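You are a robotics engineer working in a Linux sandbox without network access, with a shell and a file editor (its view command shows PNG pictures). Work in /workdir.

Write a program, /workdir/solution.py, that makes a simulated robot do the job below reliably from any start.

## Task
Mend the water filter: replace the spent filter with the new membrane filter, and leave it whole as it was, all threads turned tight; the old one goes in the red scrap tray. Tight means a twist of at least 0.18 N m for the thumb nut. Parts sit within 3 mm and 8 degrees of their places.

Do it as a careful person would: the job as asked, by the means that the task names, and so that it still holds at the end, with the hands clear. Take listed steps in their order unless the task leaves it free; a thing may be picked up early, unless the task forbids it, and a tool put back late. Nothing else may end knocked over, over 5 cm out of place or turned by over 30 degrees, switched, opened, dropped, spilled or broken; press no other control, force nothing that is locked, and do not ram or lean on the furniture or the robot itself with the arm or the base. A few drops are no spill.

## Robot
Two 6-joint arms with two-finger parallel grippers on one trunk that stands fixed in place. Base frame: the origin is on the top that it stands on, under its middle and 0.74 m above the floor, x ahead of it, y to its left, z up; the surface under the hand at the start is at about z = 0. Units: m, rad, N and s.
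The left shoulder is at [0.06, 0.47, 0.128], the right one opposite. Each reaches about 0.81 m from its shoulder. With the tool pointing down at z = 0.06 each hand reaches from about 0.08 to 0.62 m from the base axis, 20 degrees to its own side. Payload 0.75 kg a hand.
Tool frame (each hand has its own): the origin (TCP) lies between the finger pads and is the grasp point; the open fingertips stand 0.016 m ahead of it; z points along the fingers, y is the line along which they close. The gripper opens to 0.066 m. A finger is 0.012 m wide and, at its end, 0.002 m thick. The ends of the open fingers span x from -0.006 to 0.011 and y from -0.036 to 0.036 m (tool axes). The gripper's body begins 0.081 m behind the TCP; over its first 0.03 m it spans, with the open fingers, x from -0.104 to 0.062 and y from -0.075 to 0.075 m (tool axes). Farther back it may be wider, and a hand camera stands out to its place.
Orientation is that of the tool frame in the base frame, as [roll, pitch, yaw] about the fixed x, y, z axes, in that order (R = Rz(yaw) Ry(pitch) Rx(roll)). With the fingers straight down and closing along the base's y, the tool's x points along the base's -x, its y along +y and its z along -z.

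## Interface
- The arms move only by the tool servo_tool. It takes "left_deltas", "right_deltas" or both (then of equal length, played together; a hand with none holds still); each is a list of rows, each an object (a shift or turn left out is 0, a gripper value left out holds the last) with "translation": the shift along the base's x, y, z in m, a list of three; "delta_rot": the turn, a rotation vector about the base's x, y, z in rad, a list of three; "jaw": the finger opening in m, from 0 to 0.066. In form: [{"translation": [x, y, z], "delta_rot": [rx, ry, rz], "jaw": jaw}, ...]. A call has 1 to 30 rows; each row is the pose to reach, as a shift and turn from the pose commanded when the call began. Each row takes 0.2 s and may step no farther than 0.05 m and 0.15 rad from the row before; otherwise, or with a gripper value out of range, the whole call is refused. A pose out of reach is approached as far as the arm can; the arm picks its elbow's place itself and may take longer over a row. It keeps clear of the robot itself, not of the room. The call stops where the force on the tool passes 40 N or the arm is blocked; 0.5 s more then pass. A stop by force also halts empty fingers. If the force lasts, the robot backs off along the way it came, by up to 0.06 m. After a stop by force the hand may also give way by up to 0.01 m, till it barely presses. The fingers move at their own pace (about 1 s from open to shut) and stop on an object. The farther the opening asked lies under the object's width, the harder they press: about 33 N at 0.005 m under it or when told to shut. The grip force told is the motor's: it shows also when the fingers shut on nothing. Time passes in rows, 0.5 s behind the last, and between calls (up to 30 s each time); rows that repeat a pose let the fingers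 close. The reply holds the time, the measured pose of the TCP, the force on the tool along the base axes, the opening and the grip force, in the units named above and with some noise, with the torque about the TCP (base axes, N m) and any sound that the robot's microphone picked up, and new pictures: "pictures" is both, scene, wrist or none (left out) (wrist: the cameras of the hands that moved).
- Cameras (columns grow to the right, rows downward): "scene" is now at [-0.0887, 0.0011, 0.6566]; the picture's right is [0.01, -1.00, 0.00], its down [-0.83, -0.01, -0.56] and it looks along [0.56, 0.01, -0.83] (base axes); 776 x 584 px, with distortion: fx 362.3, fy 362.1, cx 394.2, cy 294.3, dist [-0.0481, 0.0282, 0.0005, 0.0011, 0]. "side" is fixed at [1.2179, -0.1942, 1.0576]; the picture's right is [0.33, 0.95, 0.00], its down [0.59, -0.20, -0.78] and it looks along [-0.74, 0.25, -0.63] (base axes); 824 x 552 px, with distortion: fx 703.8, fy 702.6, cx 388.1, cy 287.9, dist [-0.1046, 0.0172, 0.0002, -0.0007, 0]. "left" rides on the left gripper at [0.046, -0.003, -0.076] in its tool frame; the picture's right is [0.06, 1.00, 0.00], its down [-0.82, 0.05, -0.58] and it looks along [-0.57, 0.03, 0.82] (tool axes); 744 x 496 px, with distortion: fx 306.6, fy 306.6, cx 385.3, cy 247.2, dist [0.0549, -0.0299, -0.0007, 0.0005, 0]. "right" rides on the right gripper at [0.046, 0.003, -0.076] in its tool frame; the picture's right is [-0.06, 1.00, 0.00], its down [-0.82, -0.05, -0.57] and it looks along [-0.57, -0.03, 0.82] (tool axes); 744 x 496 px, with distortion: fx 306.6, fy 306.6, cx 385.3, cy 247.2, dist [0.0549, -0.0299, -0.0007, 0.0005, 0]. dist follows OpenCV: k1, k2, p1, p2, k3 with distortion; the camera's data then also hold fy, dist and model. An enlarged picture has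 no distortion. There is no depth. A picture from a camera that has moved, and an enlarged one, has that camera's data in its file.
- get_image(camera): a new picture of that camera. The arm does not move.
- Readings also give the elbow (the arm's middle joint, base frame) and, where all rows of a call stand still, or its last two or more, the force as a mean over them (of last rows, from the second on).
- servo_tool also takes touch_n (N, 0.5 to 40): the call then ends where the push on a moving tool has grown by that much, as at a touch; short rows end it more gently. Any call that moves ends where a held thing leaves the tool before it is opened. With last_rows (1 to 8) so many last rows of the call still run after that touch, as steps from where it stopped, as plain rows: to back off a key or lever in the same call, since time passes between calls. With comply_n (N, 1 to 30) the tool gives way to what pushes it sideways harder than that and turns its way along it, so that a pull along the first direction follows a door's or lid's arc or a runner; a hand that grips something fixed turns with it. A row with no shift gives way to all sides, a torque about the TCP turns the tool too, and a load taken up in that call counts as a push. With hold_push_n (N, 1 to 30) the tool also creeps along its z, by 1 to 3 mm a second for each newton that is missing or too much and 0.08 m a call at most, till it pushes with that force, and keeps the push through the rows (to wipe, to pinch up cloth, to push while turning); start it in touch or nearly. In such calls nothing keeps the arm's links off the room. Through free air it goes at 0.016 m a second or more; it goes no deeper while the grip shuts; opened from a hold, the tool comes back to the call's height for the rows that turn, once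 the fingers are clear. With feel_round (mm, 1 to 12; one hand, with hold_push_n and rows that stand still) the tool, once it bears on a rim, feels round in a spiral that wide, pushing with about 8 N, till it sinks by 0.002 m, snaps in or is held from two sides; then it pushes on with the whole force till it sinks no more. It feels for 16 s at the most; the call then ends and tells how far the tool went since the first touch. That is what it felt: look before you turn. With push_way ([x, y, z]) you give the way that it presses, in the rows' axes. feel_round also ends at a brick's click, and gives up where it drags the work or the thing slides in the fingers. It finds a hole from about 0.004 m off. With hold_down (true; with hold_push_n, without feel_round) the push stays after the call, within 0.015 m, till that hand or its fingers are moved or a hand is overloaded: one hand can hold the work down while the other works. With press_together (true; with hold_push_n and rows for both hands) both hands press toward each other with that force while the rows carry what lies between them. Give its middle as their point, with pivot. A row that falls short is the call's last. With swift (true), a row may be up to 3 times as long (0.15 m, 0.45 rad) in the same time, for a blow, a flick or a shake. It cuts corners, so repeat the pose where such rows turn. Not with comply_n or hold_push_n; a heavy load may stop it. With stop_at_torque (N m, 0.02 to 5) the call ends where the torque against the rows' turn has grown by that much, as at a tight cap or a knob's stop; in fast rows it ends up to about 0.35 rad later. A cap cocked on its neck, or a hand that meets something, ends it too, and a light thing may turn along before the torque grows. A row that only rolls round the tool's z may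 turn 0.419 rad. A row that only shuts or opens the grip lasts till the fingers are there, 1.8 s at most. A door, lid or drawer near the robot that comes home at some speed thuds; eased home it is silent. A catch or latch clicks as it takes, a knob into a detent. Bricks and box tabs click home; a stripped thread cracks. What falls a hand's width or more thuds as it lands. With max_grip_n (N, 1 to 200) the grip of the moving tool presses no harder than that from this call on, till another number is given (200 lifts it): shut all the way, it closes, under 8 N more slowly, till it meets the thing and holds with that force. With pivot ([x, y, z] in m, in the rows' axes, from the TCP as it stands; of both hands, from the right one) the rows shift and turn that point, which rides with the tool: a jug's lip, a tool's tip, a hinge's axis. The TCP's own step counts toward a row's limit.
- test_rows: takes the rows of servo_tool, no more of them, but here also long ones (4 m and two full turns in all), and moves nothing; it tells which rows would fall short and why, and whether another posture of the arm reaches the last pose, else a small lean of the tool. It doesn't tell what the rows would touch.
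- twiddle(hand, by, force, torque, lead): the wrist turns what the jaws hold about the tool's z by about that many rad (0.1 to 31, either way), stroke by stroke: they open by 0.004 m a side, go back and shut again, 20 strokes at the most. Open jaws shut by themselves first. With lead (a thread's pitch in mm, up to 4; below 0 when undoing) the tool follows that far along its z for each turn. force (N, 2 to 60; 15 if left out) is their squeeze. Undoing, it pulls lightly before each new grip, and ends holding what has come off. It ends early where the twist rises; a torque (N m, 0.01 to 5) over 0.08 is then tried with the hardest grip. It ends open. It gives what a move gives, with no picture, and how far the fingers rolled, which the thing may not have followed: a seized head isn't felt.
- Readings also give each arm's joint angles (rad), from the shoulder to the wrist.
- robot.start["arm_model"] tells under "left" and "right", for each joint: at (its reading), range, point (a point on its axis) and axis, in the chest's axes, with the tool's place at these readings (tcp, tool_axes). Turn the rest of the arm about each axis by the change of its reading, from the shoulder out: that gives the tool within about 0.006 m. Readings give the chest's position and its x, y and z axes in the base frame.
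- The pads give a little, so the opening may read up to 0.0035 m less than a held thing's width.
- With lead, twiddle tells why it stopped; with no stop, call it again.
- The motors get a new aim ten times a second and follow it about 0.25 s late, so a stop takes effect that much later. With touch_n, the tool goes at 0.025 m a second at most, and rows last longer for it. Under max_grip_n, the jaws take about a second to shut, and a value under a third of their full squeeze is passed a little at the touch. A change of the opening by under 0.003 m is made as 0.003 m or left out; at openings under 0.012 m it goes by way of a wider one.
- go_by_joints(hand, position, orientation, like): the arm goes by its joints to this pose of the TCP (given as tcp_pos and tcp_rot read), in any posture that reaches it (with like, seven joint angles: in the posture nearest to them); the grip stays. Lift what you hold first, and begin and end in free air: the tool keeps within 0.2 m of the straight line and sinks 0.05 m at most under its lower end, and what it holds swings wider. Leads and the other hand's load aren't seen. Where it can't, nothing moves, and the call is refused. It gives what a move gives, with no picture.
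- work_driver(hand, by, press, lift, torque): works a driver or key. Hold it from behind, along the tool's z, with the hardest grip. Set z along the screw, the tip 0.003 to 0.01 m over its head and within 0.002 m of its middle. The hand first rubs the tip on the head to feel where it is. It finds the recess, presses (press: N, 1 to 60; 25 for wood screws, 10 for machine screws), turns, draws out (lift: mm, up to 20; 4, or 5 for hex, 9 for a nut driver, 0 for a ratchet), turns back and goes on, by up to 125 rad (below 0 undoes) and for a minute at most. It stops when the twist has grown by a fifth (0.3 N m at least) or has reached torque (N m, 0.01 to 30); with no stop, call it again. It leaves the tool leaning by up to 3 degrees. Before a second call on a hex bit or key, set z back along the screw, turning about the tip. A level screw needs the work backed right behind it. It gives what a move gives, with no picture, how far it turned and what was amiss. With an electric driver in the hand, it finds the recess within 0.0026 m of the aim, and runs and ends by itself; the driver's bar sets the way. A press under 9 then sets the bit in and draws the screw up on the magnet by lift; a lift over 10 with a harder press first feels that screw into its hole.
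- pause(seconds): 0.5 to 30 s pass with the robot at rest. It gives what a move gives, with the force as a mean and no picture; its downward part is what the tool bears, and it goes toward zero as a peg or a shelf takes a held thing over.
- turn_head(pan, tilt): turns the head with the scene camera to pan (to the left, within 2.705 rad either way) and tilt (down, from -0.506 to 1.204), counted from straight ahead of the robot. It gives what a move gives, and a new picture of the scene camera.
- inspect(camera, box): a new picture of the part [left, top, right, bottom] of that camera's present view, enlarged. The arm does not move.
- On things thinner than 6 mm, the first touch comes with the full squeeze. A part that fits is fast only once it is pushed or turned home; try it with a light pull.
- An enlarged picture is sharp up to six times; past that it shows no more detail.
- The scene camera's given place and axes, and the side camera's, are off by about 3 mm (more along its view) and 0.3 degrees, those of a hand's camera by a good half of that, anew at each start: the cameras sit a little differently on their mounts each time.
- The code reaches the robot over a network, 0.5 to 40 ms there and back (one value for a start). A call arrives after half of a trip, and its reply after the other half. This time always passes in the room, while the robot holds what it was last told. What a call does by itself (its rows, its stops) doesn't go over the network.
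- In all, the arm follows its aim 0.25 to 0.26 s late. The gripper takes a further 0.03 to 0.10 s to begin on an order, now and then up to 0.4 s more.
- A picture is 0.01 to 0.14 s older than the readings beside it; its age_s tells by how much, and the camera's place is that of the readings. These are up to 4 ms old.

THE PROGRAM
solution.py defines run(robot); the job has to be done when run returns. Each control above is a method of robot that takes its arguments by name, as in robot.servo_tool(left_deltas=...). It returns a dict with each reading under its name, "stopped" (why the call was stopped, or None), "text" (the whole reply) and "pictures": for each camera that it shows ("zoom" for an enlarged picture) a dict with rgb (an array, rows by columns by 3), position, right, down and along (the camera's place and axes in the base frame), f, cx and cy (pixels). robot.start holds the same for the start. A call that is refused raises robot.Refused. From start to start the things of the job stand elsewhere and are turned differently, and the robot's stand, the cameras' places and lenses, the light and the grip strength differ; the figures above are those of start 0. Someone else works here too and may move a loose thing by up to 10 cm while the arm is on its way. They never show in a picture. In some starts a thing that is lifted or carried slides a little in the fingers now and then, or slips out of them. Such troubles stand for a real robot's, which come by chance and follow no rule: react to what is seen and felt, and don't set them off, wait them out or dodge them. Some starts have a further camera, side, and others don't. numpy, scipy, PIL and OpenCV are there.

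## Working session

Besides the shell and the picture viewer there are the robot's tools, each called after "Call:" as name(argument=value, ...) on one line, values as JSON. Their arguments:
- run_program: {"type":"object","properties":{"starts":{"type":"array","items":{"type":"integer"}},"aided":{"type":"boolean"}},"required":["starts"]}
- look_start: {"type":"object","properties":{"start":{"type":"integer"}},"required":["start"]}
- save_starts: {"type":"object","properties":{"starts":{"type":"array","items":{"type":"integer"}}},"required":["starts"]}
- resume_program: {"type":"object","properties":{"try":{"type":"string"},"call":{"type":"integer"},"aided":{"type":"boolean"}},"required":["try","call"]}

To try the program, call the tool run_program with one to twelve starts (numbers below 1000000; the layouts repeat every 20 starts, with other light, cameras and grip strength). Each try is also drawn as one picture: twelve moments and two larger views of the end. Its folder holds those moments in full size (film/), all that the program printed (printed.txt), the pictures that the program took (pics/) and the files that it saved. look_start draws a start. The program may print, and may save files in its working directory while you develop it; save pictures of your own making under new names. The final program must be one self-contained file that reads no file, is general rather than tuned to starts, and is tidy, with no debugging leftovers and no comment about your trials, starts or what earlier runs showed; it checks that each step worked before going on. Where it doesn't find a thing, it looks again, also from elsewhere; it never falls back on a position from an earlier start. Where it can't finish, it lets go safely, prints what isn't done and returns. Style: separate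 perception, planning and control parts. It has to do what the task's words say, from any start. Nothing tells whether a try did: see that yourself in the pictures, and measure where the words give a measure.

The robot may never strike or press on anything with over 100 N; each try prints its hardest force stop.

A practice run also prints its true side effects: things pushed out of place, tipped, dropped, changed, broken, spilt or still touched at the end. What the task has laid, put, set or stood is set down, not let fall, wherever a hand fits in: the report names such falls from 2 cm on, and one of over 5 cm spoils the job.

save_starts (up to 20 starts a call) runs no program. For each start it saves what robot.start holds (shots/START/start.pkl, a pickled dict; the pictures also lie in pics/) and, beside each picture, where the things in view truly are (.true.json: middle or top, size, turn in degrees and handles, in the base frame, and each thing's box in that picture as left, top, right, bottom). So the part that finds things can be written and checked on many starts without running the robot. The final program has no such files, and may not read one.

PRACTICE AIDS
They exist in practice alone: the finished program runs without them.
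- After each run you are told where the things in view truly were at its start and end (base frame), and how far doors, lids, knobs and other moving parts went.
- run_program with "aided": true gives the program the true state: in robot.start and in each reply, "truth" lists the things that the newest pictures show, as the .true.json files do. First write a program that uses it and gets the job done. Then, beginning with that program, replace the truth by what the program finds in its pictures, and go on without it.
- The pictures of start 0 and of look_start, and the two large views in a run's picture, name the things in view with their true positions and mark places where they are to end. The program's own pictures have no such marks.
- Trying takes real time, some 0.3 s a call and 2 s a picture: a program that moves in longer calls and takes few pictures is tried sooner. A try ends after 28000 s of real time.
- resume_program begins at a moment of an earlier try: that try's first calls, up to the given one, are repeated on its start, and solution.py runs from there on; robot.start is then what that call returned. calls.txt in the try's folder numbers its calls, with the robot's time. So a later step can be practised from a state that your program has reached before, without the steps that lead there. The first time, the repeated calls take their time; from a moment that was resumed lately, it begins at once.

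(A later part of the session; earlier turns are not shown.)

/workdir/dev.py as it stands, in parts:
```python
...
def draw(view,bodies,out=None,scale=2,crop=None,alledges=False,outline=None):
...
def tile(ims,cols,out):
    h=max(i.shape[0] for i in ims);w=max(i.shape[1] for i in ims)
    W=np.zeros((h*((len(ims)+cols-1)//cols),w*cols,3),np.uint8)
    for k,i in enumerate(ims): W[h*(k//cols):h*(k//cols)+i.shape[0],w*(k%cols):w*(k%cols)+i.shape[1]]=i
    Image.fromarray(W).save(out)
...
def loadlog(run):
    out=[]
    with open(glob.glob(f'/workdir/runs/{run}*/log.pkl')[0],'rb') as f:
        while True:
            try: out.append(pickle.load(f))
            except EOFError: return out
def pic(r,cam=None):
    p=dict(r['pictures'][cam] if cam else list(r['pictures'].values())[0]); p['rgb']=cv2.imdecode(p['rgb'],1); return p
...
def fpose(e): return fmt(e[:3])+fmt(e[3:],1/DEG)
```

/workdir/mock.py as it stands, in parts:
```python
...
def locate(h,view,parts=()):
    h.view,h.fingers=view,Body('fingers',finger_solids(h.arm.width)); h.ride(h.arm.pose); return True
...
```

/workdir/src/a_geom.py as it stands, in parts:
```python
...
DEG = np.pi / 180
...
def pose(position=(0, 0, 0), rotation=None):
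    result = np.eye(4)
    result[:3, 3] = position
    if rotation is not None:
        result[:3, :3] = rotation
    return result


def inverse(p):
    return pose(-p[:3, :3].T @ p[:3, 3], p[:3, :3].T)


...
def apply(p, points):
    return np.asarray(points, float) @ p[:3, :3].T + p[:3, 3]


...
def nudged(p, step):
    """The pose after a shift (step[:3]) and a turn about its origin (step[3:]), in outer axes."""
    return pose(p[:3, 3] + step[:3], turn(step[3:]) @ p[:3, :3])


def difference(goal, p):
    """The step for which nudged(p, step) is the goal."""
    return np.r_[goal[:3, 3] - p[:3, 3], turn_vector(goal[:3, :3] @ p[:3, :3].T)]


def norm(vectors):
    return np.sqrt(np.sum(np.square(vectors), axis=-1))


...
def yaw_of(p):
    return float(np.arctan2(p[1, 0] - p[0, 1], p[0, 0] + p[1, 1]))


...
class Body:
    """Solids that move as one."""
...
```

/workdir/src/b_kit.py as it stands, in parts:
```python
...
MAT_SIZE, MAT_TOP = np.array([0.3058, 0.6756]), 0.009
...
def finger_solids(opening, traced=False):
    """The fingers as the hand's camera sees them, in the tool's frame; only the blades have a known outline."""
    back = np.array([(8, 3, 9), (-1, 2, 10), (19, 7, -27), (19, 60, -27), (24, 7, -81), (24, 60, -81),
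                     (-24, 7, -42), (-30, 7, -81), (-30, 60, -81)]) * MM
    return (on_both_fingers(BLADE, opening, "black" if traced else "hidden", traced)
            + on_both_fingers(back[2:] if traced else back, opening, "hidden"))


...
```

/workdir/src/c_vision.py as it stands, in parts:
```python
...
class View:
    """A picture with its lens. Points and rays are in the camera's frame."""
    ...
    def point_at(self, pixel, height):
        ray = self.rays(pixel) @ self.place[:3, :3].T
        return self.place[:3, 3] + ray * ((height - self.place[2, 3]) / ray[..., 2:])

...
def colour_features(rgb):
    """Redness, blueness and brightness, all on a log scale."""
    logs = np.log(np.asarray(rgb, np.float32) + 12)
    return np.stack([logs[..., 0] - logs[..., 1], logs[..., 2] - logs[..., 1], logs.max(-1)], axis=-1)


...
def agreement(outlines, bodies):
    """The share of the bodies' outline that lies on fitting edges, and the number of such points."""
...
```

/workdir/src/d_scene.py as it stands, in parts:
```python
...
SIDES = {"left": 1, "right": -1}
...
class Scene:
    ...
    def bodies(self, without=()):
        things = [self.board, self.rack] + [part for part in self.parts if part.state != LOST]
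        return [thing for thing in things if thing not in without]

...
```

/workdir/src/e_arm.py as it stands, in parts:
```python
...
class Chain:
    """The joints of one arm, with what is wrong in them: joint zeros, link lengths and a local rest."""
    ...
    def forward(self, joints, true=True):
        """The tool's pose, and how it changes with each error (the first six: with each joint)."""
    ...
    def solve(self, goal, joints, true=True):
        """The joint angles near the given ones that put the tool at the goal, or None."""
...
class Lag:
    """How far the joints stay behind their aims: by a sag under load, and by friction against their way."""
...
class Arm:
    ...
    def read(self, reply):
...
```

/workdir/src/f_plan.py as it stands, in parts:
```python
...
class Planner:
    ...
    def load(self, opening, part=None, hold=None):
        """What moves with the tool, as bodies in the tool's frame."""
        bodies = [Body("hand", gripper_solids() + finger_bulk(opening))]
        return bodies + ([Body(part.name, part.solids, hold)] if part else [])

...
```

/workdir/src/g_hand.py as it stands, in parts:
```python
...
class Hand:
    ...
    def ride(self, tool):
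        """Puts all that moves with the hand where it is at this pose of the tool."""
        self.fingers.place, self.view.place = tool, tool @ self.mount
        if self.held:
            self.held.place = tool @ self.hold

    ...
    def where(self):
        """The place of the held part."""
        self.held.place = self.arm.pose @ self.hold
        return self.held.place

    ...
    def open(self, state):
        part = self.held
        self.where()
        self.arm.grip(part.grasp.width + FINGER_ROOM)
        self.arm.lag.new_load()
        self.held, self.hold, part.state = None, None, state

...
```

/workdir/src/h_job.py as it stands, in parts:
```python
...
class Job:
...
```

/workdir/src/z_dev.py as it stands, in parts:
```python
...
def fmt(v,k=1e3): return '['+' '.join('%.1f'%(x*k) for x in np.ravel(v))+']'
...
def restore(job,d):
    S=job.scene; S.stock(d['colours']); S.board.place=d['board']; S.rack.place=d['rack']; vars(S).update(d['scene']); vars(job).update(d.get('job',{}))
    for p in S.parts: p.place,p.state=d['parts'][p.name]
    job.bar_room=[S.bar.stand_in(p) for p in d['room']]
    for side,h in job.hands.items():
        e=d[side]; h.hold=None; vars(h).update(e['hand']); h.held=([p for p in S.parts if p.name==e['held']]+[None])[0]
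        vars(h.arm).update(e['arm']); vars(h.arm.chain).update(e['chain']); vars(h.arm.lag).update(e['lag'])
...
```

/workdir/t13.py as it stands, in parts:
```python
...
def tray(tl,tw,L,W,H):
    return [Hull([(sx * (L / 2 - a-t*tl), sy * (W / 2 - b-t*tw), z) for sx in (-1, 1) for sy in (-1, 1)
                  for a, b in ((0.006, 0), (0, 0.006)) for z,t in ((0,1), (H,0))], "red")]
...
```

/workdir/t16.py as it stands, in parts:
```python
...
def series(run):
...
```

```bash
cd /workdir && cat > t19.py <<'EOF'
from t16 import *
# does a damped IK with a tolerance explain the scatter?
runs=('007_start0','007_start1','007_start4')
D=[]
for run in runs:
    L=loadlog(run); st=L[0][4]; chest=pose(st['chest position'],np.array(st['chest axes']).T)
    K={h:Chain(st['arm_model'][h],chest,g) for h,g in SIDES.items()}
    S=[d for d in series(run) if d['n']<86]
    for d in S:
        k=K[d['h']]; P=[k.forward(a)[0] for a in d['aims']]; d['T']=[]
        for a,b in zip(P,P[1:]): d['T']+=[nudged(a,difference(b,a)/2),b]
        d['T']+=[P[-1]]*5; d['k']=k
    D.append(S)
def sim(lam,tol,rtol,w,its):
    out=[]
    for S in D:
        q={}
        for d in S:
            h=d['h']; a=q.get(h,d['aims'][0])
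            for T in d['T'][-16:] if len(d['T'])<=16 else d['T'][-16:]:
                if len(d['T'])>16 and T is d['T'][-16] : a=d['k'].solve(T,d['aims'][-6])
                for _ in range(its):
                    t,J=d['k'].forward(a); e=difference(T,t); J=J[:,:6].copy()
                    if norm(e[:3])<tol and norm(e[3:])<rtol: break
                    e[3:]*=w; J[3:]*=w
                    a=a+J.T@np.linalg.solve(J@J.T+lam**2*np.eye(6),e)
            q[h]=a; out.append((d,a))
    res=[]
    for j in range(5):
        X=[];Y=[]
        for d,a in out:
            dq=(d['q1']-d['q0'])[j]; A=d['aims']; da=np.diff(A[:,j]); da=da[np.abs(da)>5e-4]
            if abs(dq)<.003 or not len(da) or d['w']<0.03 and len(A)<5 or d['stopped']: continue
            s=np.sign(da[-1]); X.append([1,d['lever'][j] if j in (1,2) else 0,s,s*d['lever'][1]*(j==1)]); Y.append((a-d['q1'])[j]*1e3)
        X=np.array(X);Y=np.array(Y); c=np.linalg.lstsq(X,Y,rcond=None)[0]; r=Y-X@c
        res.append('%.1f(%.1f)'%(1.48*np.median(np.abs(r)),c[2]))
    print(lam,tol,rtol,w,its,*res,flush=True)
sim(1e-3,1e-5,1e-5,1,10)
for lam in (.03,.05,.1):
    for tol in (.0005,.001,.002):
        sim(lam,tol,10*tol,.3,20)
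EOF
export OMP_NUM_THREADS=1; time python3 t19.py
```

```text
0.001 1e-05 1e-05 1 10 1.9(1.8) 3.3(3.9) 5.2(7.6) 1.5(0.5) 4.2(3.3)
0.03 0.0005 0.005 0.3 20 2.1(1.7) 3.6(5.3) 5.2(6.2) 1.5(0.5) 4.4(2.5)
0.03 0.001 0.01 0.3 20 2.1(1.7) 3.6(5.7) 5.6(5.9) 2.2(0.4) 4.3(2.4)
0.03 0.002 0.02 0.3 20 2.0(1.6) 3.7(5.3) 6.1(5.2) 2.4(-0.0) 5.0(1.2)
0.05 0.0005 0.005 0.3 20 2.2(1.5) 3.8(5.8) 5.3(5.2) 1.4(0.5) 4.1(1.8)
0.05 0.001 0.01 0.3 20 2.2(1.5) 3.6(6.6) 5.6(4.3) 2.3(0.3) 4.3(1.3)
0.05 0.002 0.02 0.3 20 2.5(1.3) 4.2(9.2) 6.7(2.7) 2.4(-0.0) 5.5(0.1)
0.1 0.0005 0.005 0.3 20 2.2(1.4) 4.0(5.8) 6.2(4.3) 1.3(0.5) 4.4(1.1)
0.1 0.001 0.01 0.3 20 2.8(0.7) 4.0(7.2) 7.1(1.0) 1.8(0.4) 5.1(-0.8)
0.1 0.002 0.02 0.3 20 3.1(0.3) 4.9(9.9) 9.4(-2.6) 2.2(0.0) 6.6(-3.4)
real	0m7.120s
user	0m7.047s
sys	0m0.056s
```

```bash
cd /workdir && cat > t20.py <<'EOF'
from t16 import *
for run in ('007_start0','007_start1','007_start8'):
  S=series(run)
  for k,d in enumerate(S):
    a=d['aims']; dq=d['q1']-d['q0']
    if abs(dq[2])<.03: continue
    lag=a[-1]-d['q1']-Lag.SAG*d['lever']; s=np.sign(a[-2,2]-a[-3,2])
    print('%3d %s rows %2d'%(d['n'],d['h'][0],len(a)-1),'elbow %.2f'%d['q1'][2],'last step',fmt((a[-2]-a[-3])[[1,2,4]]).ljust(24),'dq',fmt(dq[[1,2,4]]).ljust(26),'lag',fmt(lag[[1,2,4]]).ljust(22),'raw-est',fmt((d['raw']-d['q1'])[[1,2,4]]))
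EOF
export OMP_NUM_THREADS=1; python3 t20.py
```

```text
  4 l rows 13 elbow 1.78 last step [-9.1 7.5 1.0]           dq [-806.7 954.7 -195.4]      lag [-8.9 5.5 1.5]         raw-est [-1.1 -0.1 1.3]
  8 r rows 13 elbow 1.79 last step [-10.0 8.3 0.8]          dq [-913.1 1122.2 -264.2]     lag [-9.1 9.1 3.7]         raw-est [-0.2 -0.6 -0.7]
 12 r rows 22 elbow 0.92 last step [11.7 -17.2 5.3]         dq [946.5 -867.2 -64.9]       lag [17.1 -5.7 2.7]        raw-est [1.4 -0.4 1.2]
 14 r rows  4 elbow 0.99 last step [-2.0 18.1 -16.8]        dq [0.5 66.7 -60.2]           lag [-19.6 14.6 -9.1]      raw-est [-1.1 0.9 -1.6]
 21 r rows  5 elbow 1.09 last step [-1.5 15.1 -14.2]        dq [-1.0 104.7 -96.2]         lag [-24.4 15.8 -10.1]     raw-est [-0.1 1.1 -1.2]
 32 r rows  4 elbow 0.97 last step [12.6 -37.0 32.9]        dq [38.3 -124.1 121.5]        lag [22.5 -17.6 7.4]       raw-est [-0.6 1.0 -0.6]
 34 r rows 19 elbow 2.35 last step [0.0 0.0 0.0]            dq [-686.7 1379.2 -695.9]     lag [-16.5 7.0 1.1]        raw-est [0.1 0.8 -0.6]
 36 r rows  6 elbow 2.41 last step [10.3 5.1 -15.5]         dq [108.2 57.5 -152.6]        lag [11.2 8.8 -6.9]        raw-est [1.9 -0.7 -0.1]
 43 r rows  5 elbow 2.34 last step [-13.6 -12.6 26.2]       dq [-111.7 -74.1 183.6]       lag [-11.9 -11.4 4.1]      raw-est [0.2 0.9 -1.1]
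 46 r rows 23 elbow 1.80 last step [1.2 -7.3 6.0]           dq [-261.3 -538.5 784.5]      lag [15.7 -12.2 5.3]       raw-est [-0.5 1.4 -1.6]
 47 l rows 23 elbow 0.88 last step [12.4 -18.6 6.1]         dq [961.4 -903.0 -56.7]       lag [24.4 -14.5 7.8]       raw-est [0.4 -0.1 0.1]
 49 l rows  4 elbow 0.93 last step [-0.0 16.1 -15.8]        dq [0.5 51.6 -59.5]           lag [-0.2 1.1 -1.7]        raw-est [-0.1 -0.7 0.6]
 53 l rows  5 elbow 1.04 last step [-0.7 14.2 -12.9]        dq [0.9 107.5 -92.4]          lag [-14.7 -0.1 -0.7]      raw-est [-0.9 0.7 -0.5]
 63 l rows  5 elbow 0.88 last step [4.6 -21.9 18.6]         dq [26.8 -134.3 121.2]        lag [20.1 -10.0 3.5]       raw-est [-0.1 1.0 -0.6]
 65 l rows 19 elbow 2.20 last step [0.0 0.0 0.0]            dq [-572.0 1317.0 -743.0]     lag [-13.1 3.9 -0.8]       raw-est [0.9 0.0 0.4]
 67 l rows  6 elbow 2.27 last step [7.9 6.6 -15.2]          dq [81.2 65.2 -153.2]         lag [16.0 6.0 -4.9]        raw-est [-0.3 -1.2 1.6]
 75 l rows  5 elbow 2.20 last step [-13.1 -11.1 24.1]       dq [-106.8 -64.3 163.5]       lag [-9.1 -9.5 6.6]        raw-est [-0.9 -0.6 0.3]
 78 l rows 23 elbow 1.34 last step [4.9 -11.1 6.1]          dq [268.7 -857.7 574.8]       lag [14.0 -3.5 -0.6]       raw-est [-0.6 0.1 1.4]
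 80 l rows  4 elbow 1.44 last step [0.0 23.3 -24.2]         dq [-0.3 93.3 -96.1]          lag [-16.3 8.5 -5.1]       raw-est [-0.3 0.8 -0.5]
 83 l rows  4 elbow 1.48 last step [-0.0 12.8 -15.4]        dq [-0.4 49.2 -61.8]          lag [2.4 9.0 -5.0]         raw-est [0.2 -0.4 0.5]
186 l rows  5 elbow 1.35 last step [4.8 -18.5 19.5]         dq [23.9 -115.9 127.6]        lag [21.6 -14.6 9.3]       raw-est [0.4 -0.6 0.5]
188 l rows 19 elbow 1.77 last step [-16.5 17.4 -0.0]        dq [-352.5 416.6 -56.2]       lag [-14.0 9.6 -2.1]       raw-est [0.9 0.8 0.7]
189 l rows 19 elbow 2.21 last step [15.1 13.2 -28.2]        dq [114.4 435.6 -543.6]       lag [14.0 3.9 -0.3]        raw-est [-0.5 1.1 -0.8]
191 l rows  6 elbow 2.27 last step [8.7 5.3 -14.3]          dq [85.6 61.7 -147.2]         lag [14.3 2.0 -1.4]        raw-est [0.9 0.4 -1.6]
  4 l rows 13 elbow 1.78 last step [-9.6 7.9 1.0]           dq [-854.3 1030.5 -225.1]     lag [-8.0 4.8 2.2]         raw-est [-0.1 -0.6 0.2]
  8 r rows 14 elbow 1.77 last step [-8.1 6.9 1.3]           dq [-918.3 1150.9 -218.7]     lag [-6.6 3.9 6.6]         raw-est [-0.6 -1.2 0.5]
 12 r rows 22 elbow 1.05 last step [9.9 -13.5 3.5]          dq [850.0 -726.3 -105.3]      lag [13.2 -1.5 -2.4]       raw-est [-1.6 1.1 -0.1]
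 14 r rows  4 elbow 1.13 last step [-3.9 21.3 -19.4]        dq [-4.3 83.1 -73.3]          lag [-22.3 11.4 -8.7]      raw-est [-0.4 -0.0 -0.8]
 18 r rows  5 elbow 1.23 last step [-0.6 14.0 -14.4]        dq [-5.9 96.8 -93.9]          lag [-22.5 12.2 -12.7]     raw-est [-1.3 0.4 -0.9]
 29 r rows  4 elbow 1.13 last step [12.4 -32.7 31.7]        dq [37.7 -115.3 118.3]        lag [20.5 -12.5 6.8]       raw-est [-1.2 1.0 -0.6]
 31 r rows 19 elbow 2.41 last step [0.0 0.0 0.0]            dq [-654.7 1278.5 -623.2]     lag [-10.2 5.3 -4.2]       raw-est [-0.5 0.5 -0.4]
 33 r rows  7 elbow 2.48 last step [7.6 4.7 -11.9]          dq [104.9 76.0 -168.5]        lag [12.0 7.8 -5.9]        raw-est [-1.4 1.6 0.1]
 40 r rows  5 elbow 2.41 last step [-13.7 -13.6 27.2]       dq [-114.0 -78.3 188.9]       lag [-8.0 -11.4 6.1]       raw-est [1.0 -0.8 -0.4]
 43 r rows 23 elbow 1.77 last step [2.6 -8.2 5.7]           dq [-136.1 -634.1 771.4]      lag [11.5 -7.9 4.9]        raw-est [-0.9 1.2 0.3]
 44 l rows 23 elbow 1.04 last step [10.2 -14.0 3.7]         dq [858.3 -732.7 -119.8]      lag [20.2 -12.8 7.2]       raw-est [-1.4 0.0 1.0]
 46 l rows  4 elbow 1.10 last step [-0.7 16.3 -15.7]        dq [-0.5 54.2 -60.4]          lag [-5.7 5.2 -1.5]        raw-est [-1.0 0.9 0.4]
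 50 l rows  5 elbow 1.20 last step [0.0 13.4 -13.4]         dq [0.5 98.0 -97.1]           lag [-13.2 3.4 0.4]        raw-est [-1.0 1.1 -0.7]
 61 l rows  5 elbow 1.08 last step [4.3 -18.7 17.2]         dq [24.3 -115.3 111.6]        lag [20.0 -12.4 6.4]       raw-est [-0.4 2.0 0.2]
 63 l rows 18 elbow 2.20 last step [-0.5 10.8 -10.4]        dq [-444.2 1119.2 -685.0]     lag [-15.6 8.5 -6.4]       raw-est [-1.3 -0.2 -0.8]
 65 l rows  7 elbow 2.25 last step [6.5 3.7 -9.3]           dq [96.7 54.5 -136.0]         lag [12.9 5.5 -4.3]        raw-est [-0.0 0.3 -0.8]
 73 l rows  5 elbow 2.19 last step [-13.1 -10.9 23.9]       dq [-98.6 -64.8 163.5]        lag [-15.7 -7.5 3.8]       raw-est [1.1 -0.1 -0.6]
 76 l rows 23 elbow 1.48 last step [3.9 -9.4 5.5]           dq [134.6 -705.4 553.3]       lag [16.9 -10.5 5.3]       raw-est [-0.5 0.3 1.0]
 78 l rows  4 elbow 1.57 last step [1.9 21.4 -22.0]         dq [5.0 87.2 -86.3]           lag [15.4 6.5 -4.2]        raw-est [-0.5 0.2 0.3]
 80 l rows  4 elbow 1.62 last step [1.6 12.4 -14.2]         dq [4.9 48.9 -55.1]           lag [16.3 5.3 -2.9]        raw-est [-0.4 0.3 1.4]
180 l rows  5 elbow 1.50 last step [3.8 -17.4 18.3]         dq [18.6 -111.3 121.6]        lag [20.2 -14.4 11.7]      raw-est [1.3 0.2 -0.5]
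182 l rows 18 elbow 1.93 last step [-20.8 18.9 1.4]         dq [-397.3 422.8 -17.7]       lag [-13.4 7.2 1.8]        raw-est [0.6 0.4 -0.8]
183 l rows 18 elbow 2.37 last step [16.7 14.5 -31.1]        dq [119.2 446.9 -562.2]       lag [8.0 8.5 -3.9]         raw-est [-0.6 1.4 -0.6]
185 l rows  6 elbow 2.44 last step [9.9 6.1 -17.2]          dq [98.4 66.0 -169.6]         lag [5.9 9.9 -5.3]         raw-est [-1.0 0.5 -0.0]
  4 l rows 12 elbow 1.80 last step [-9.7 8.2 1.9]           dq [-724.4 835.4 -111.0]      lag [-14.6 8.8 4.1]        raw-est [-0.4 -0.9 0.4]
  8 r rows 13 elbow 1.79 last step [-10.0 8.1 1.0]          dq [-889.1 1079.4 -248.9]     lag [-12.2 9.6 0.4]        raw-est [-0.0 1.1 -1.8]
 12 r rows 23 elbow 0.94 last step [11.5 -16.6 5.1]         dq [938.6 -855.3 -77.7]       lag [16.9 -3.6 3.0]        raw-est [0.4 -0.6 0.9]
 14 r rows  4 elbow 1.01 last step [-2.1 18.6 -16.9]        dq [0.6 76.6 -71.5]           lag [-22.6 7.3 -2.2]       raw-est [-0.2 -0.2 -0.6]
 20 r rows  5 elbow 1.11 last step [0.0 13.9 -13.1]         dq [-4.0 96.1 -87.5]          lag [-23.7 12.4 -8.2]      raw-est [0.9 0.6 -0.2]
 24 r rows  5 elbow 0.99 last step [4.9 -21.7 19.0]         dq [19.5 -126.9 120.4]        lag [21.9 -11.7 5.7]       raw-est [1.3 -1.4 -0.9]
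 26 r rows 19 elbow 2.36 last step [0.0 0.0 0.0]            dq [-695.0 1374.2 -685.4]     lag [-12.2 3.3 1.3]        raw-est [-0.7 0.4 -1.5]
 28 r rows  7 elbow 2.43 last step [7.4 3.9 -10.7]          dq [106.3 66.2 -156.7]        lag [15.2 3.7 -0.9]        raw-est [0.0 0.2 -1.8]
 36 r rows  5 elbow 2.34 last step [-13.5 -12.9 26.3]       dq [-104.3 -81.3 188.2]       lag [-16.6 -4.8 1.5]       raw-est [0.8 -0.7 -1.1]
 39 r rows 23 elbow 1.80 last step [1.2 -7.2 6.0]           dq [-258.8 -543.1 776.8]      lag [11.5 -5.3 2.4]        raw-est [0.6 -0.6 -1.0]
 40 l rows 22 elbow 0.85 last step [13.0 -19.8 6.7]         dq [987.8 -943.5 -34.6]       lag [21.4 -14.6 6.2]       raw-est [0.7 -1.4 0.0]
 42 l rows  4 elbow 0.92 last step [-1.3 16.9 -16.0]        dq [-0.5 70.5 -62.6]          lag [-24.1 10.7 -9.5]      raw-est [-0.8 -0.9 -0.3]
 46 l rows  5 elbow 1.03 last step [-1.3 14.8 -13.7]        dq [-8.7 103.1 -92.3]         lag [-25.8 13.6 -8.3]      raw-est [-0.3 0.0 -0.5]
 57 l rows  5 elbow 0.90 last step [8.2 -23.7 20.2]         dq [43.3 -135.4 121.5]        lag [24.5 -20.0 13.0]      raw-est [0.7 -0.9 0.0]
 59 l rows 19 elbow 2.23 last step [0.0 0.0 0.0]            dq [-595.1 1332.0 -743.7]     lag [-12.6 2.7 2.2]        raw-est [0.8 1.1 -0.2]
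 61 l rows  7 elbow 2.29 last step [7.2 3.4 -9.9]           dq [106.4 57.7 -140.2]        lag [13.0 8.5 -5.9]        raw-est [0.3 -0.6 -0.1]
 71 l rows  5 elbow 2.22 last step [-13.2 -11.3 24.4]       dq [-100.5 -71.4 170.3]       lag [-18.5 -8.6 5.9]       raw-est [-0.3 0.6 -0.3]
 74 l rows 21 elbow 1.34 last step [5.2 -11.5 6.1]          dq [281.7 -881.4 571.4]       lag [18.8 -10.7 2.8]       raw-est [1.0 -1.0 -0.7]
 76 l rows  4 elbow 1.42 last step [3.1 20.0 -22.3]         dq [11.9 81.8 -88.8]          lag [16.2 7.9 -5.2]        raw-est [-0.9 -0.8 0.1]
 78 l rows  4 elbow 1.48 last step [0.8 12.8 -13.9]         dq [4.6 53.5 -58.1]           lag [14.9 5.3 -1.9]        raw-est [0.5 -0.3 -0.7]
```

```bash
cd /workdir && cat > relook.py <<'EOF'
"""relook.py RUN N [N...]: redo the logged looks with the present code and draw them"""
import sys,os,pickle,glob
import numpy as np
from PIL import Image
np.set_printoptions(precision=2,suppress=True,linewidth=200)
src=''.join(open(f'/workdir/src/{f}.py').read() for f in 'a_geom b_kit c_vision d_scene e_arm f_plan g_hand h_job z_dev'.split())
exec(compile(src,'src','exec'))
D={}; exec(open('/workdir/dev.py').read(),D); loadlog,pic,tile=D['loadlog'],D['pic'],D['tile']
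D.update({k:v for k,v in globals().items() if k in('Outline','cast','apply','inverse')}); draw=D['draw']
class Fake:
    Refused=Exception
    def __init__(s,L):
        s.start=dict(L[0][4]); s.start['pictures']={c:pic(L[0][4],c) for c in L[0][4]['pictures']}
def looks(run):
    out={}
    with open(glob.glob(f'/workdir/runs/{run}*/looks.pkl')[0],'rb') as f:
        while True:
            try: l=pickle.load(f); out[l[0]]=l
            except EOFError: return out
def setup(run):
    L=loadlog(run); number=run.split('start')[1].split('_')[0]
    F=Fake(L)
    if 'arm_model' not in F.start or F.start['clock']>0.5: F.start=pickle.load(open(f'/workdir/ck/{number}.start','rb'))
    return {l[0]:l for l in L},looks(run),F
def prepare(ctx,n):
    L,K,F=ctx; _,side,names,st=K[n]; job=Job(F); restore(job,st); h=job.hands[side]
    return job,h,View(pic(L[n][4])),[p for p in job.scene.parts if p.name in names]
if __name__=='__main__':
    ctx=setup(sys.argv[1]); ims=[]
    for n in map(int,sys.argv[2:]):
        job,h,view,parts=prepare(ctx,n); pre=h.arm.pose
        ok=h.locate(view,parts); print(n,ok,fpose(difference(h.arm.pose,pre)),[(b.name,)+agreement(h.outlines,[b]) for b in job.scene.bodies() if agreement(h.outlines,[b])[1]])
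        ims.append(draw(view,job.scene.bodies()+[h.fingers],scale=1))
    tile(ims,min(2,len(ims)),'/workdir/v/relook.png')
EOF
export OMP_NUM_THREADS=1; python3 relook.py 007_start0 190 192 66 187
```

```text
190 False [0.0 0.0 0.0][0.0 0.0 0.0] [('left thumb nut', 0.7571428571428571, 53)]
192 False [0.0 0.0 0.0][0.0 0.0 0.0] [('left thumb nut', 0.7941176470588235, 54)]
66 True [0.4 0.4 -0.7][0.0 0.0 -0.0] [('board', 1.0, 150), ('rack', 0.5714285714285714, 8), ('scrap tray', 0.07142857142857142, 4), ('left pipe link', 0.9238095238095239, 97)]
187 True [0.3 -0.0 0.3][-0.0 -0.1 -0.0] [('board', 0.992, 248), ('rack', 1.0, 3), ('scrap tray', 0.92, 69), ('clamp bar', 1.0, 193), ('white filter', 0.9545454545454546, 42), ('left thumb nut', 0.7878787878787878, 52)]
```

View /workdir/v/relook.png

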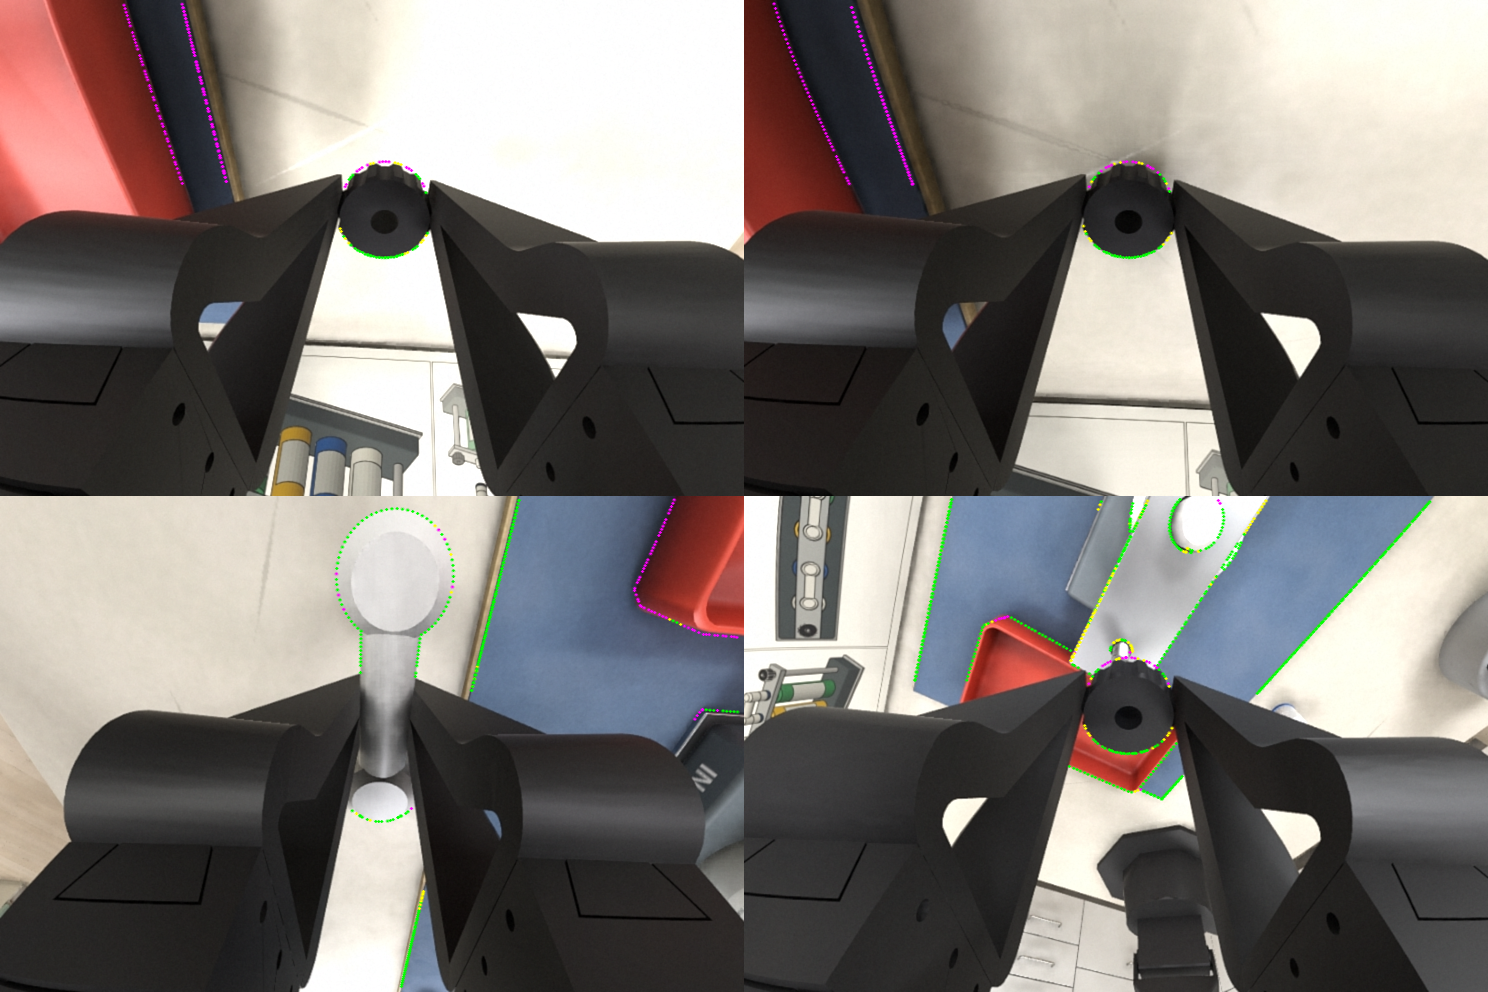

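```bash
cd /workdir && cat > t21.py <<'EOF'
from relook import *
ctx=setup('007_start0')
job,h,view,parts=prepare(ctx,190); h.view=view; h.fingers=Body('fingers',finger_solids(h.arm.width)); h.ride(h.arm.pose)
for x in range(130,240,4): print(x,view.rgb[60,x],colour_features(view.rgb[60,x]),fmt(apply(inverse(job.scene.board.place),view.point_at(np.array([x,60.]),MAT_TOP))))
L=ctx[0]; print([ (t['name'],t['centre'],t.get('size'),t['yaw']) for t in L[190][4]['truth']]); print(job.scene.board.place[:3,3],yaw_of(job.scene.board.place)/DEG, job.scene.tray.place[:3,3],h.where()[:3,3])
im=draw(view,job.scene.bodies()+[h.fingers],scale=4,crop=(100,0,300,220),alledges=3); Image.fromarray(im).save('v/z.png')
EOF
export OMP_NUM_THREADS=1; python3 t21.py
```

```text
130 [95. 32. 25.] [ 0.89 -0.17  4.67] [8.1 313.6 9.0]
134 [92. 32. 25.] [ 0.86 -0.17  4.64] [8.1 315.1 9.0]
138 [80. 29. 24.] [ 0.81 -0.13  4.52] [8.0 316.6 9.0]
142 [63. 30. 27.] [ 0.58 -0.07  4.32] [7.9 318.1 9.0]
146 [13. 12. 14.] [0.04 0.08 3.26] [7.8 319.6 9.0]
150 [18. 19. 22.] [-0.03  0.09  3.53] [7.7 321.1 9.0]
154 [25. 27. 31.] [-0.05  0.1   3.76] [7.6 322.5 9.0]
158 [28. 30. 35.] [-0.05  0.11  3.85] [7.5 324.0 9.0]
162 [33. 34. 39.] [-0.02  0.1   3.93] [7.4 325.5 9.0]
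166 [33. 35. 39.] [-0.04  0.08  3.93] [7.3 327.0 9.0]
170 [34. 35. 41.] [-0.02  0.12  3.97] [7.2 328.5 9.0]
174 [33. 35. 40.] [-0.04  0.1   3.95] [7.1 329.9 9.0]
178 [35. 39. 44.] [-0.08  0.09  4.03] [7.0 331.4 9.0]
182 [38. 41. 47.] [-0.06  0.11  4.08] [6.9 332.9 9.0]
186 [39. 42. 49.] [-0.06  0.12  4.11] [6.8 334.4 9.0]
190 [41. 45. 52.] [-0.07  0.12  4.16] [6.7 335.9 9.0]
194 [41. 45. 53.] [-0.07  0.13  4.17] [6.6 337.3 9.0]
198 [41. 44. 46.] [-0.06  0.04  4.06] [6.5 338.8 9.0]
202 [79. 66. 48.] [ 0.15 -0.26  4.51] [6.4 340.3 9.0]
206 [91. 75. 53.] [ 0.17 -0.29  4.63] [6.3 341.8 9.0]
210 [69. 57. 38.] [ 0.16 -0.32  4.39] [6.2 343.2 9.0]
214 [48. 43. 34.] [ 0.09 -0.18  4.09] [6.1 344.7 9.0]
218 [69. 64. 58.] [ 0.06 -0.08  4.39] [6.0 346.2 9.0]
222 [96. 88. 80.] [ 0.08 -0.08  4.68] [5.9 347.7 9.0]
226 [107. 101.  90.] [ 0.05 -0.1   4.78] [5.8 349.2 9.0]
230 [117. 108.  97.] [ 0.07 -0.1   4.86] [5.6 350.6 9.0]
234 [120. 111.  98.] [ 0.07 -0.11  4.88] [5.5 352.1 9.0]
238 [127. 117. 105.] [ 0.07 -0.1   4.93] [5.4 353.6 9.0]Traceback (most recent call last):
  File "/workdir/t21.py", line 5, in <module>
    L=ctx[0]; print([ (t['name'],t['centre'],t.get('size'),t['yaw']) for t in L[190][4]['truth']]); print(job.scene.board.place[:3,3],yaw_of(job.scene.board.place)/DEG, job.scene.tray.place[:3,3],h.where()[:3,3])
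                                 ~^^^^^^^^^^
KeyError: 'centre'
```

View /workdir/v/z.png

```text
The path /workdir/v/z.png does not exist. Please provide a valid path.
```

```bash
cd /workdir && cat > t22.py <<'EOF'
from relook import *
ctx=setup('007_start8'); L=ctx[0]
for n in (175,186,187,188,189,196,203,204,205,206):
    r=L[n][4]; print(n,L[n][2],[(t['centre'],t['tilt'],t['yaw']) for t in r.get('truth') or [] if t['name']=='thumb nut'],r.get('left_grip_width'),r.get('left_gripper_force'),r.get('left_tcp_pos'),r.get('left_force'))
print(L[205][4]['text'])
print([t for t in L[196][4]['truth'] if 'centre' not in t])
EOF
export OMP_NUM_THREADS=1; python3 t22.py; python3 relook.py 007_start8 175 189 196 81; ls runs/007_start8/film; tail -5 runs/007_start8/printed.txt
```

```text
175 get_image [([0.325, 0.144, 0.173], 0, 99.0), ([0.321, -0.156, 0.166], 0, -91.0)] None None None None
186 servo_tool [([0.326, 0.144, 0.179], 2, 70.0), ([0.321, -0.156, 0.166], 0, -91.0)] 0.0281 33.1 [0.3261, 0.1452, 0.1903] [-3.8, 6.5, -4.6]
187 servo_tool [([0.325, 0.144, 0.173], 0, 69.0), ([0.321, -0.156, 0.166], 0, -91.0)] 0.0451 0.1 [0.3259, 0.1449, 0.1903] [0.2, -0.8, -0.3]
188 servo_tool [([0.325, 0.144, 0.173], 0, 69.0), ([0.321, -0.156, 0.166], 0, -91.0)] 0.0451 0.1 [0.3257, 0.1451, 0.1907] [1.4, -1.4, 0.7]
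189 get_image [([0.325, 0.144, 0.173], 0, 69.0), ([0.321, -0.156, 0.166], 0, -91.0)] None None None None
196 get_image [([0.325, 0.144, 0.173], 0, 69.0), ([0.321, -0.156, 0.166], 0, -91.0)] None None None None
203 servo_tool [([0.325, 0.144, 0.173], 0, 69.0), ([0.321, -0.156, 0.166], 0, -91.0)] 0.0451 0.0 [0.3276, 0.1463, 0.186] [-7.6, 8.3, -6.4]
204 servo_tool [([0.325, 0.144, 0.173], 0, 69.0), ([0.321, -0.156, 0.166], 0, -91.0)] 0.0281 32.8 [0.3272, 0.1457, 0.1862] [-2.5, 0.6, 0.9]
205 servo_tool [([0.318, 0.145, 0.173], 0, 0.0), ([0.32, -0.155, 0.166], 0, -90.0)] 0.0 22.9 [0.3366, 0.1546, 0.1895] [0.0, -1.9, 0.2]
206 servo_tool [([0.318, 0.145, 0.173], 0, 0.0), ([0.32, -0.155, 0.166], 0, -90.0)] 0.0 22.8 [0.338, 0.1544, 0.203] [-1.0, 0.1, -7.8]
clock: 259.1
left_tcp_pos: [0.3366, 0.1546, 0.1895]
left_tcp_rot: [-3.11, -0.012, 1.215]
left_force: [0.0, -1.9, 0.2]
left_torque: [0.05, -0.14, 0.03]
left_grip_width: 0.0
left_gripper_force: 22.9
left_joint angles: [0.848, 0.232, 0.0, 1.396, 0.003, 1.546, -1.079]
left_elbow: [0.144, 0.3749, 0.4059]
right_tcp_pos: [0.2381, -0.3695, 0.3012]
right_tcp_rot: [-3.124, 0.053, 3.093]
right_force: [-0.1, -0.4, 0.3]
right_torque: [-0.07, 0.01, 0.01]
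right_grip_width: 0.0312
right_gripper_force: 0.1
right_joint angles: [0.557, -0.499, 0.0, 1.798, -0.044, 1.81, 0.593]
right_elbow: [-0.0172, -0.518, 0.42]
left joints allow a turn about the tool's z of: [1.92, -4.014]
chest position: [0.0001, 0.0, 0.128]
chest axes: [[1.0, 0.0, 0.0], [0.0, 1.0, 0.0], [0.0, 0.0, 1.0]]
head pan, tilt: [0.031, 0.962]
stopped in row 6 (left hand): the held thing left the tool; the commanded pose is now the measured one
[{'name': 'filter scrap', 'top': [0.31, 0.263, 0.013], 'size': [0.099, 0.194], 'yaw': -90.0}]
175 True [0.1 -0.4 0.1][0.1 -0.1 0.2] [('board', 1.0, 266), ('rack', 0.9705882352941176, 33), ('scrap tray', 0.8739495798319328, 104), ('clamp bar', 0.7952380952380952, 167), ('white filter', 0.9, 63), ('left thumb nut', 0.7204301075268817, 67), ('left pipe link', 0.7959183673469388, 39)]
189 True [-0.2 -0.2 0.3][0.1 -0.1 0.2] [('board', 0.9925093632958801, 265), ('rack', 0.9705882352941176, 33), ('scrap tray', 0.864406779661017, 102), ('clamp bar', 0.7877358490566038, 167), ('white filter', 0.9620253164556962, 76), ('left thumb nut', 0.7303370786516854, 65), ('left pipe link', 0.8, 40)]
196 True [0.1 0.1 0.2][-0.0 -0.0 -0.1] [('board', 0.9775280898876404, 261), ('rack', 0.9736842105263158, 37), ('scrap tray', 0.8290598290598291, 97), ('clamp bar', 0.7355769230769231, 153), ('white filter', 0.8918918918918919, 66), ('left thumb nut', 0.7291666666666666, 70), ('left pipe link', 0.7872340425531915, 37)]
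81 True [-0.0 -1.4 -0.1][0.1 -0.1 0.3] [('board', 0.9962264150943396, 264), ('rack', 0.9473684210526315, 36), ('scrap tray', 0.8125, 104), ('clamp bar', 0.526829268292683, 108), ('white filter', 0.7464788732394366, 53), ('left stud', 0.21428571428571427, 3), ('left thumb nut', 0.6881720430107527, 64), ('left pipe link', 0.7884615384615384, 41)]
00_0s.png
01_10s.png
02_27s.png
03_54s.png
04_69s.png
05_87s.png
06_107s.png
07_131s.png
08_154s.png
09_193s.png
10_230s.png
11_260s.png
FAILED 3 unscrew the left thumb nut Missing('the left thumb nut is not in the fingers')
calls 206 clock 260.2 real 1160
```

View /workdir/v/relook.png

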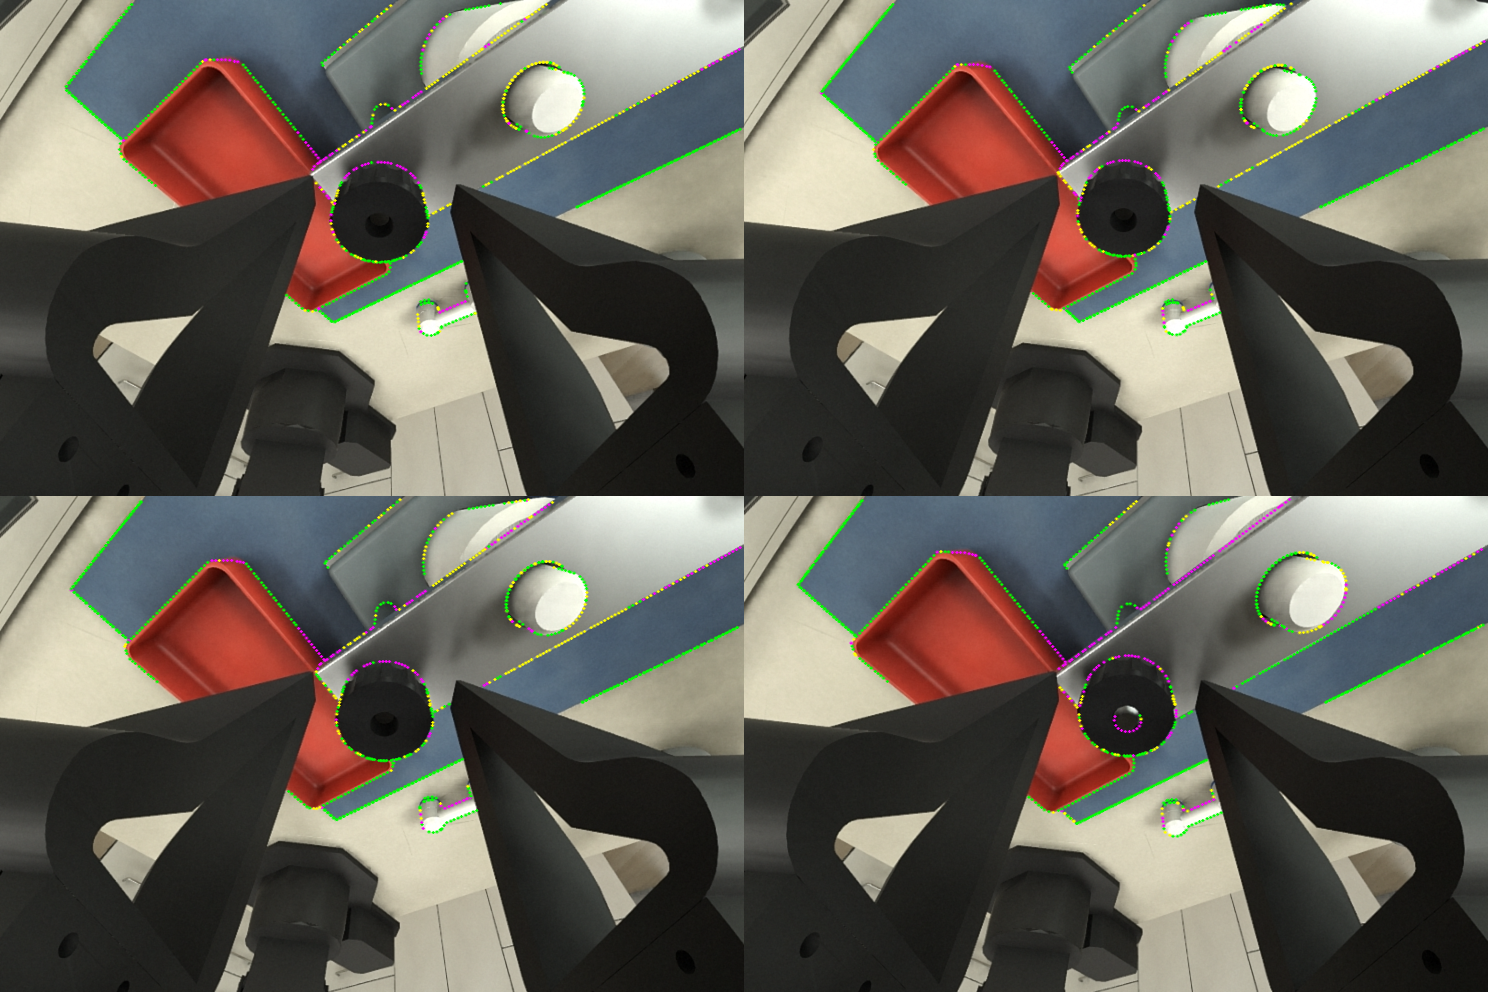

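```bash
cd /workdir && python3 -c "
from dev import *
ims=[cv2.resize(np.array(Image.open(f).convert('RGB')),(700,527)) for f in ['runs/007_start0/film/11_'+[x for x in __import__('os').listdir('runs/007_start0/film') if x.startswith('11_')][0][3:],sorted(glob.glob('runs/007_start0/pics/*scene*.png'))[-1],sorted(glob.glob('runs/007_start1/pics/*scene*.png'))[-1],sorted(glob.glob('runs/007_start4/pics/*scene*.png'))[-1]]]
tile(ims,2,'v/z.png')"
```

```text
(no output)
```

View /workdir/v/z.png

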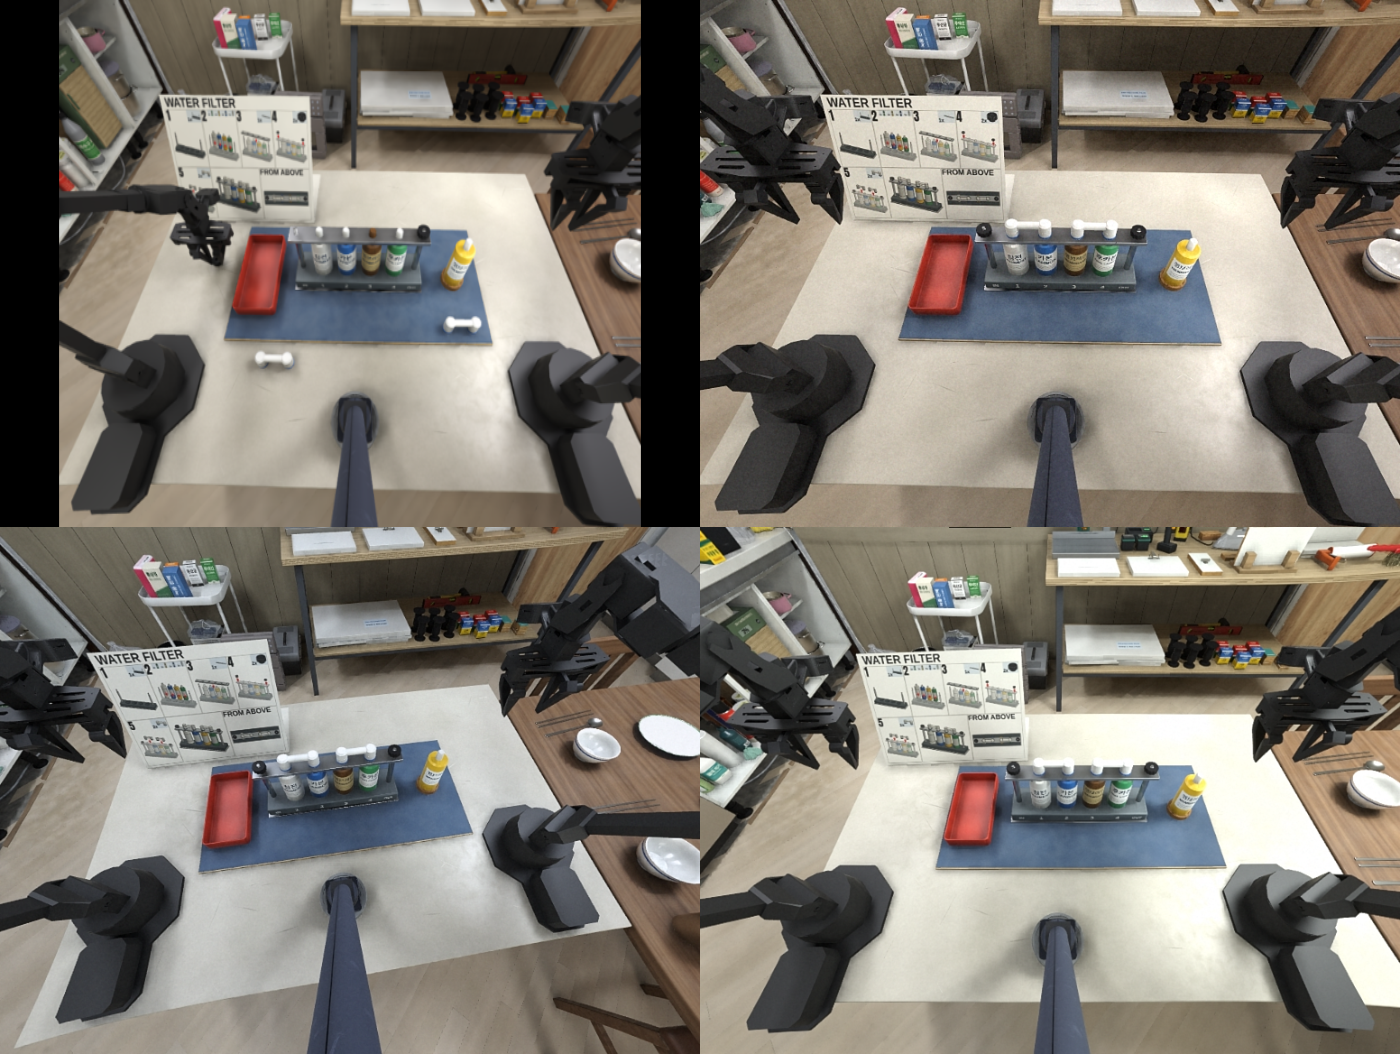

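```bash
cd /workdir && export OMP_NUM_THREADS=1; python3 relook.py 007_start0 13 33 48 64
```

```text
13 True [0.3 -0.3 0.3][0.2 0.1 0.0] [('board', 0.995260663507109, 210), ('scrap tray', 0.8181818181818182, 45), ('clamp bar', 0.9943502824858758, 176), ('white filter', 1.0, 19), ('blue filter', 0.8666666666666667, 13), ('spent filter', 1.0, 17), ('green filter', 0.8888888888888888, 24), ('left stud', 0.6666666666666666, 2), ('left thumb nut', 1.0, 25), ('left pipe link', 0.9519230769230769, 99), ('right pipe link', 0.9927536231884058, 137)]
33 True [-0.1 0.1 0.2][0.0 0.0 0.0] [('board', 1.0, 196), ('scrap tray', 0.9285714285714286, 13), ('clamp bar', 1.0, 82), ('white filter', 1.0, 16), ('spent filter', 1.0, 1), ('green filter', 0.8333333333333334, 15), ('left stud', 0.8571428571428571, 6), ('left thumb nut', 1.0, 20), ('left pipe link', 0.9016393442622951, 55), ('right pipe link', 0.8170731707317073, 67)]
48 True [-2.0 3.5 0.6][0.2 0.1 -0.0] [('board', 1.0, 259), ('new filter', 0.9565217391304348, 44), ('clamp bar', 0.9488636363636364, 167), ('white filter', 1.0, 30), ('blue filter', 1.0, 19), ('spent filter', 0.8055555555555556, 29), ('green filter', 0.5517241379310345, 16), ('right stud', 0.6, 3), ('right thumb nut', 0.5945945945945946, 22), ('left pipe link', 0.8, 116)]
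64 True [0.0 0.1 -0.0][0.1 0.0 0.0] [('board', 0.9954337899543378, 218), ('new filter', 0.5952380952380952, 25), ('clamp bar', 0.8433734939759037, 70), ('white filter', 1.0, 18), ('blue filter', 1.0, 6), ('green filter', 0.625, 15), ('right thumb nut', 0.3333333333333333, 11), ('left pipe link', 0.8144329896907216, 79)]
```

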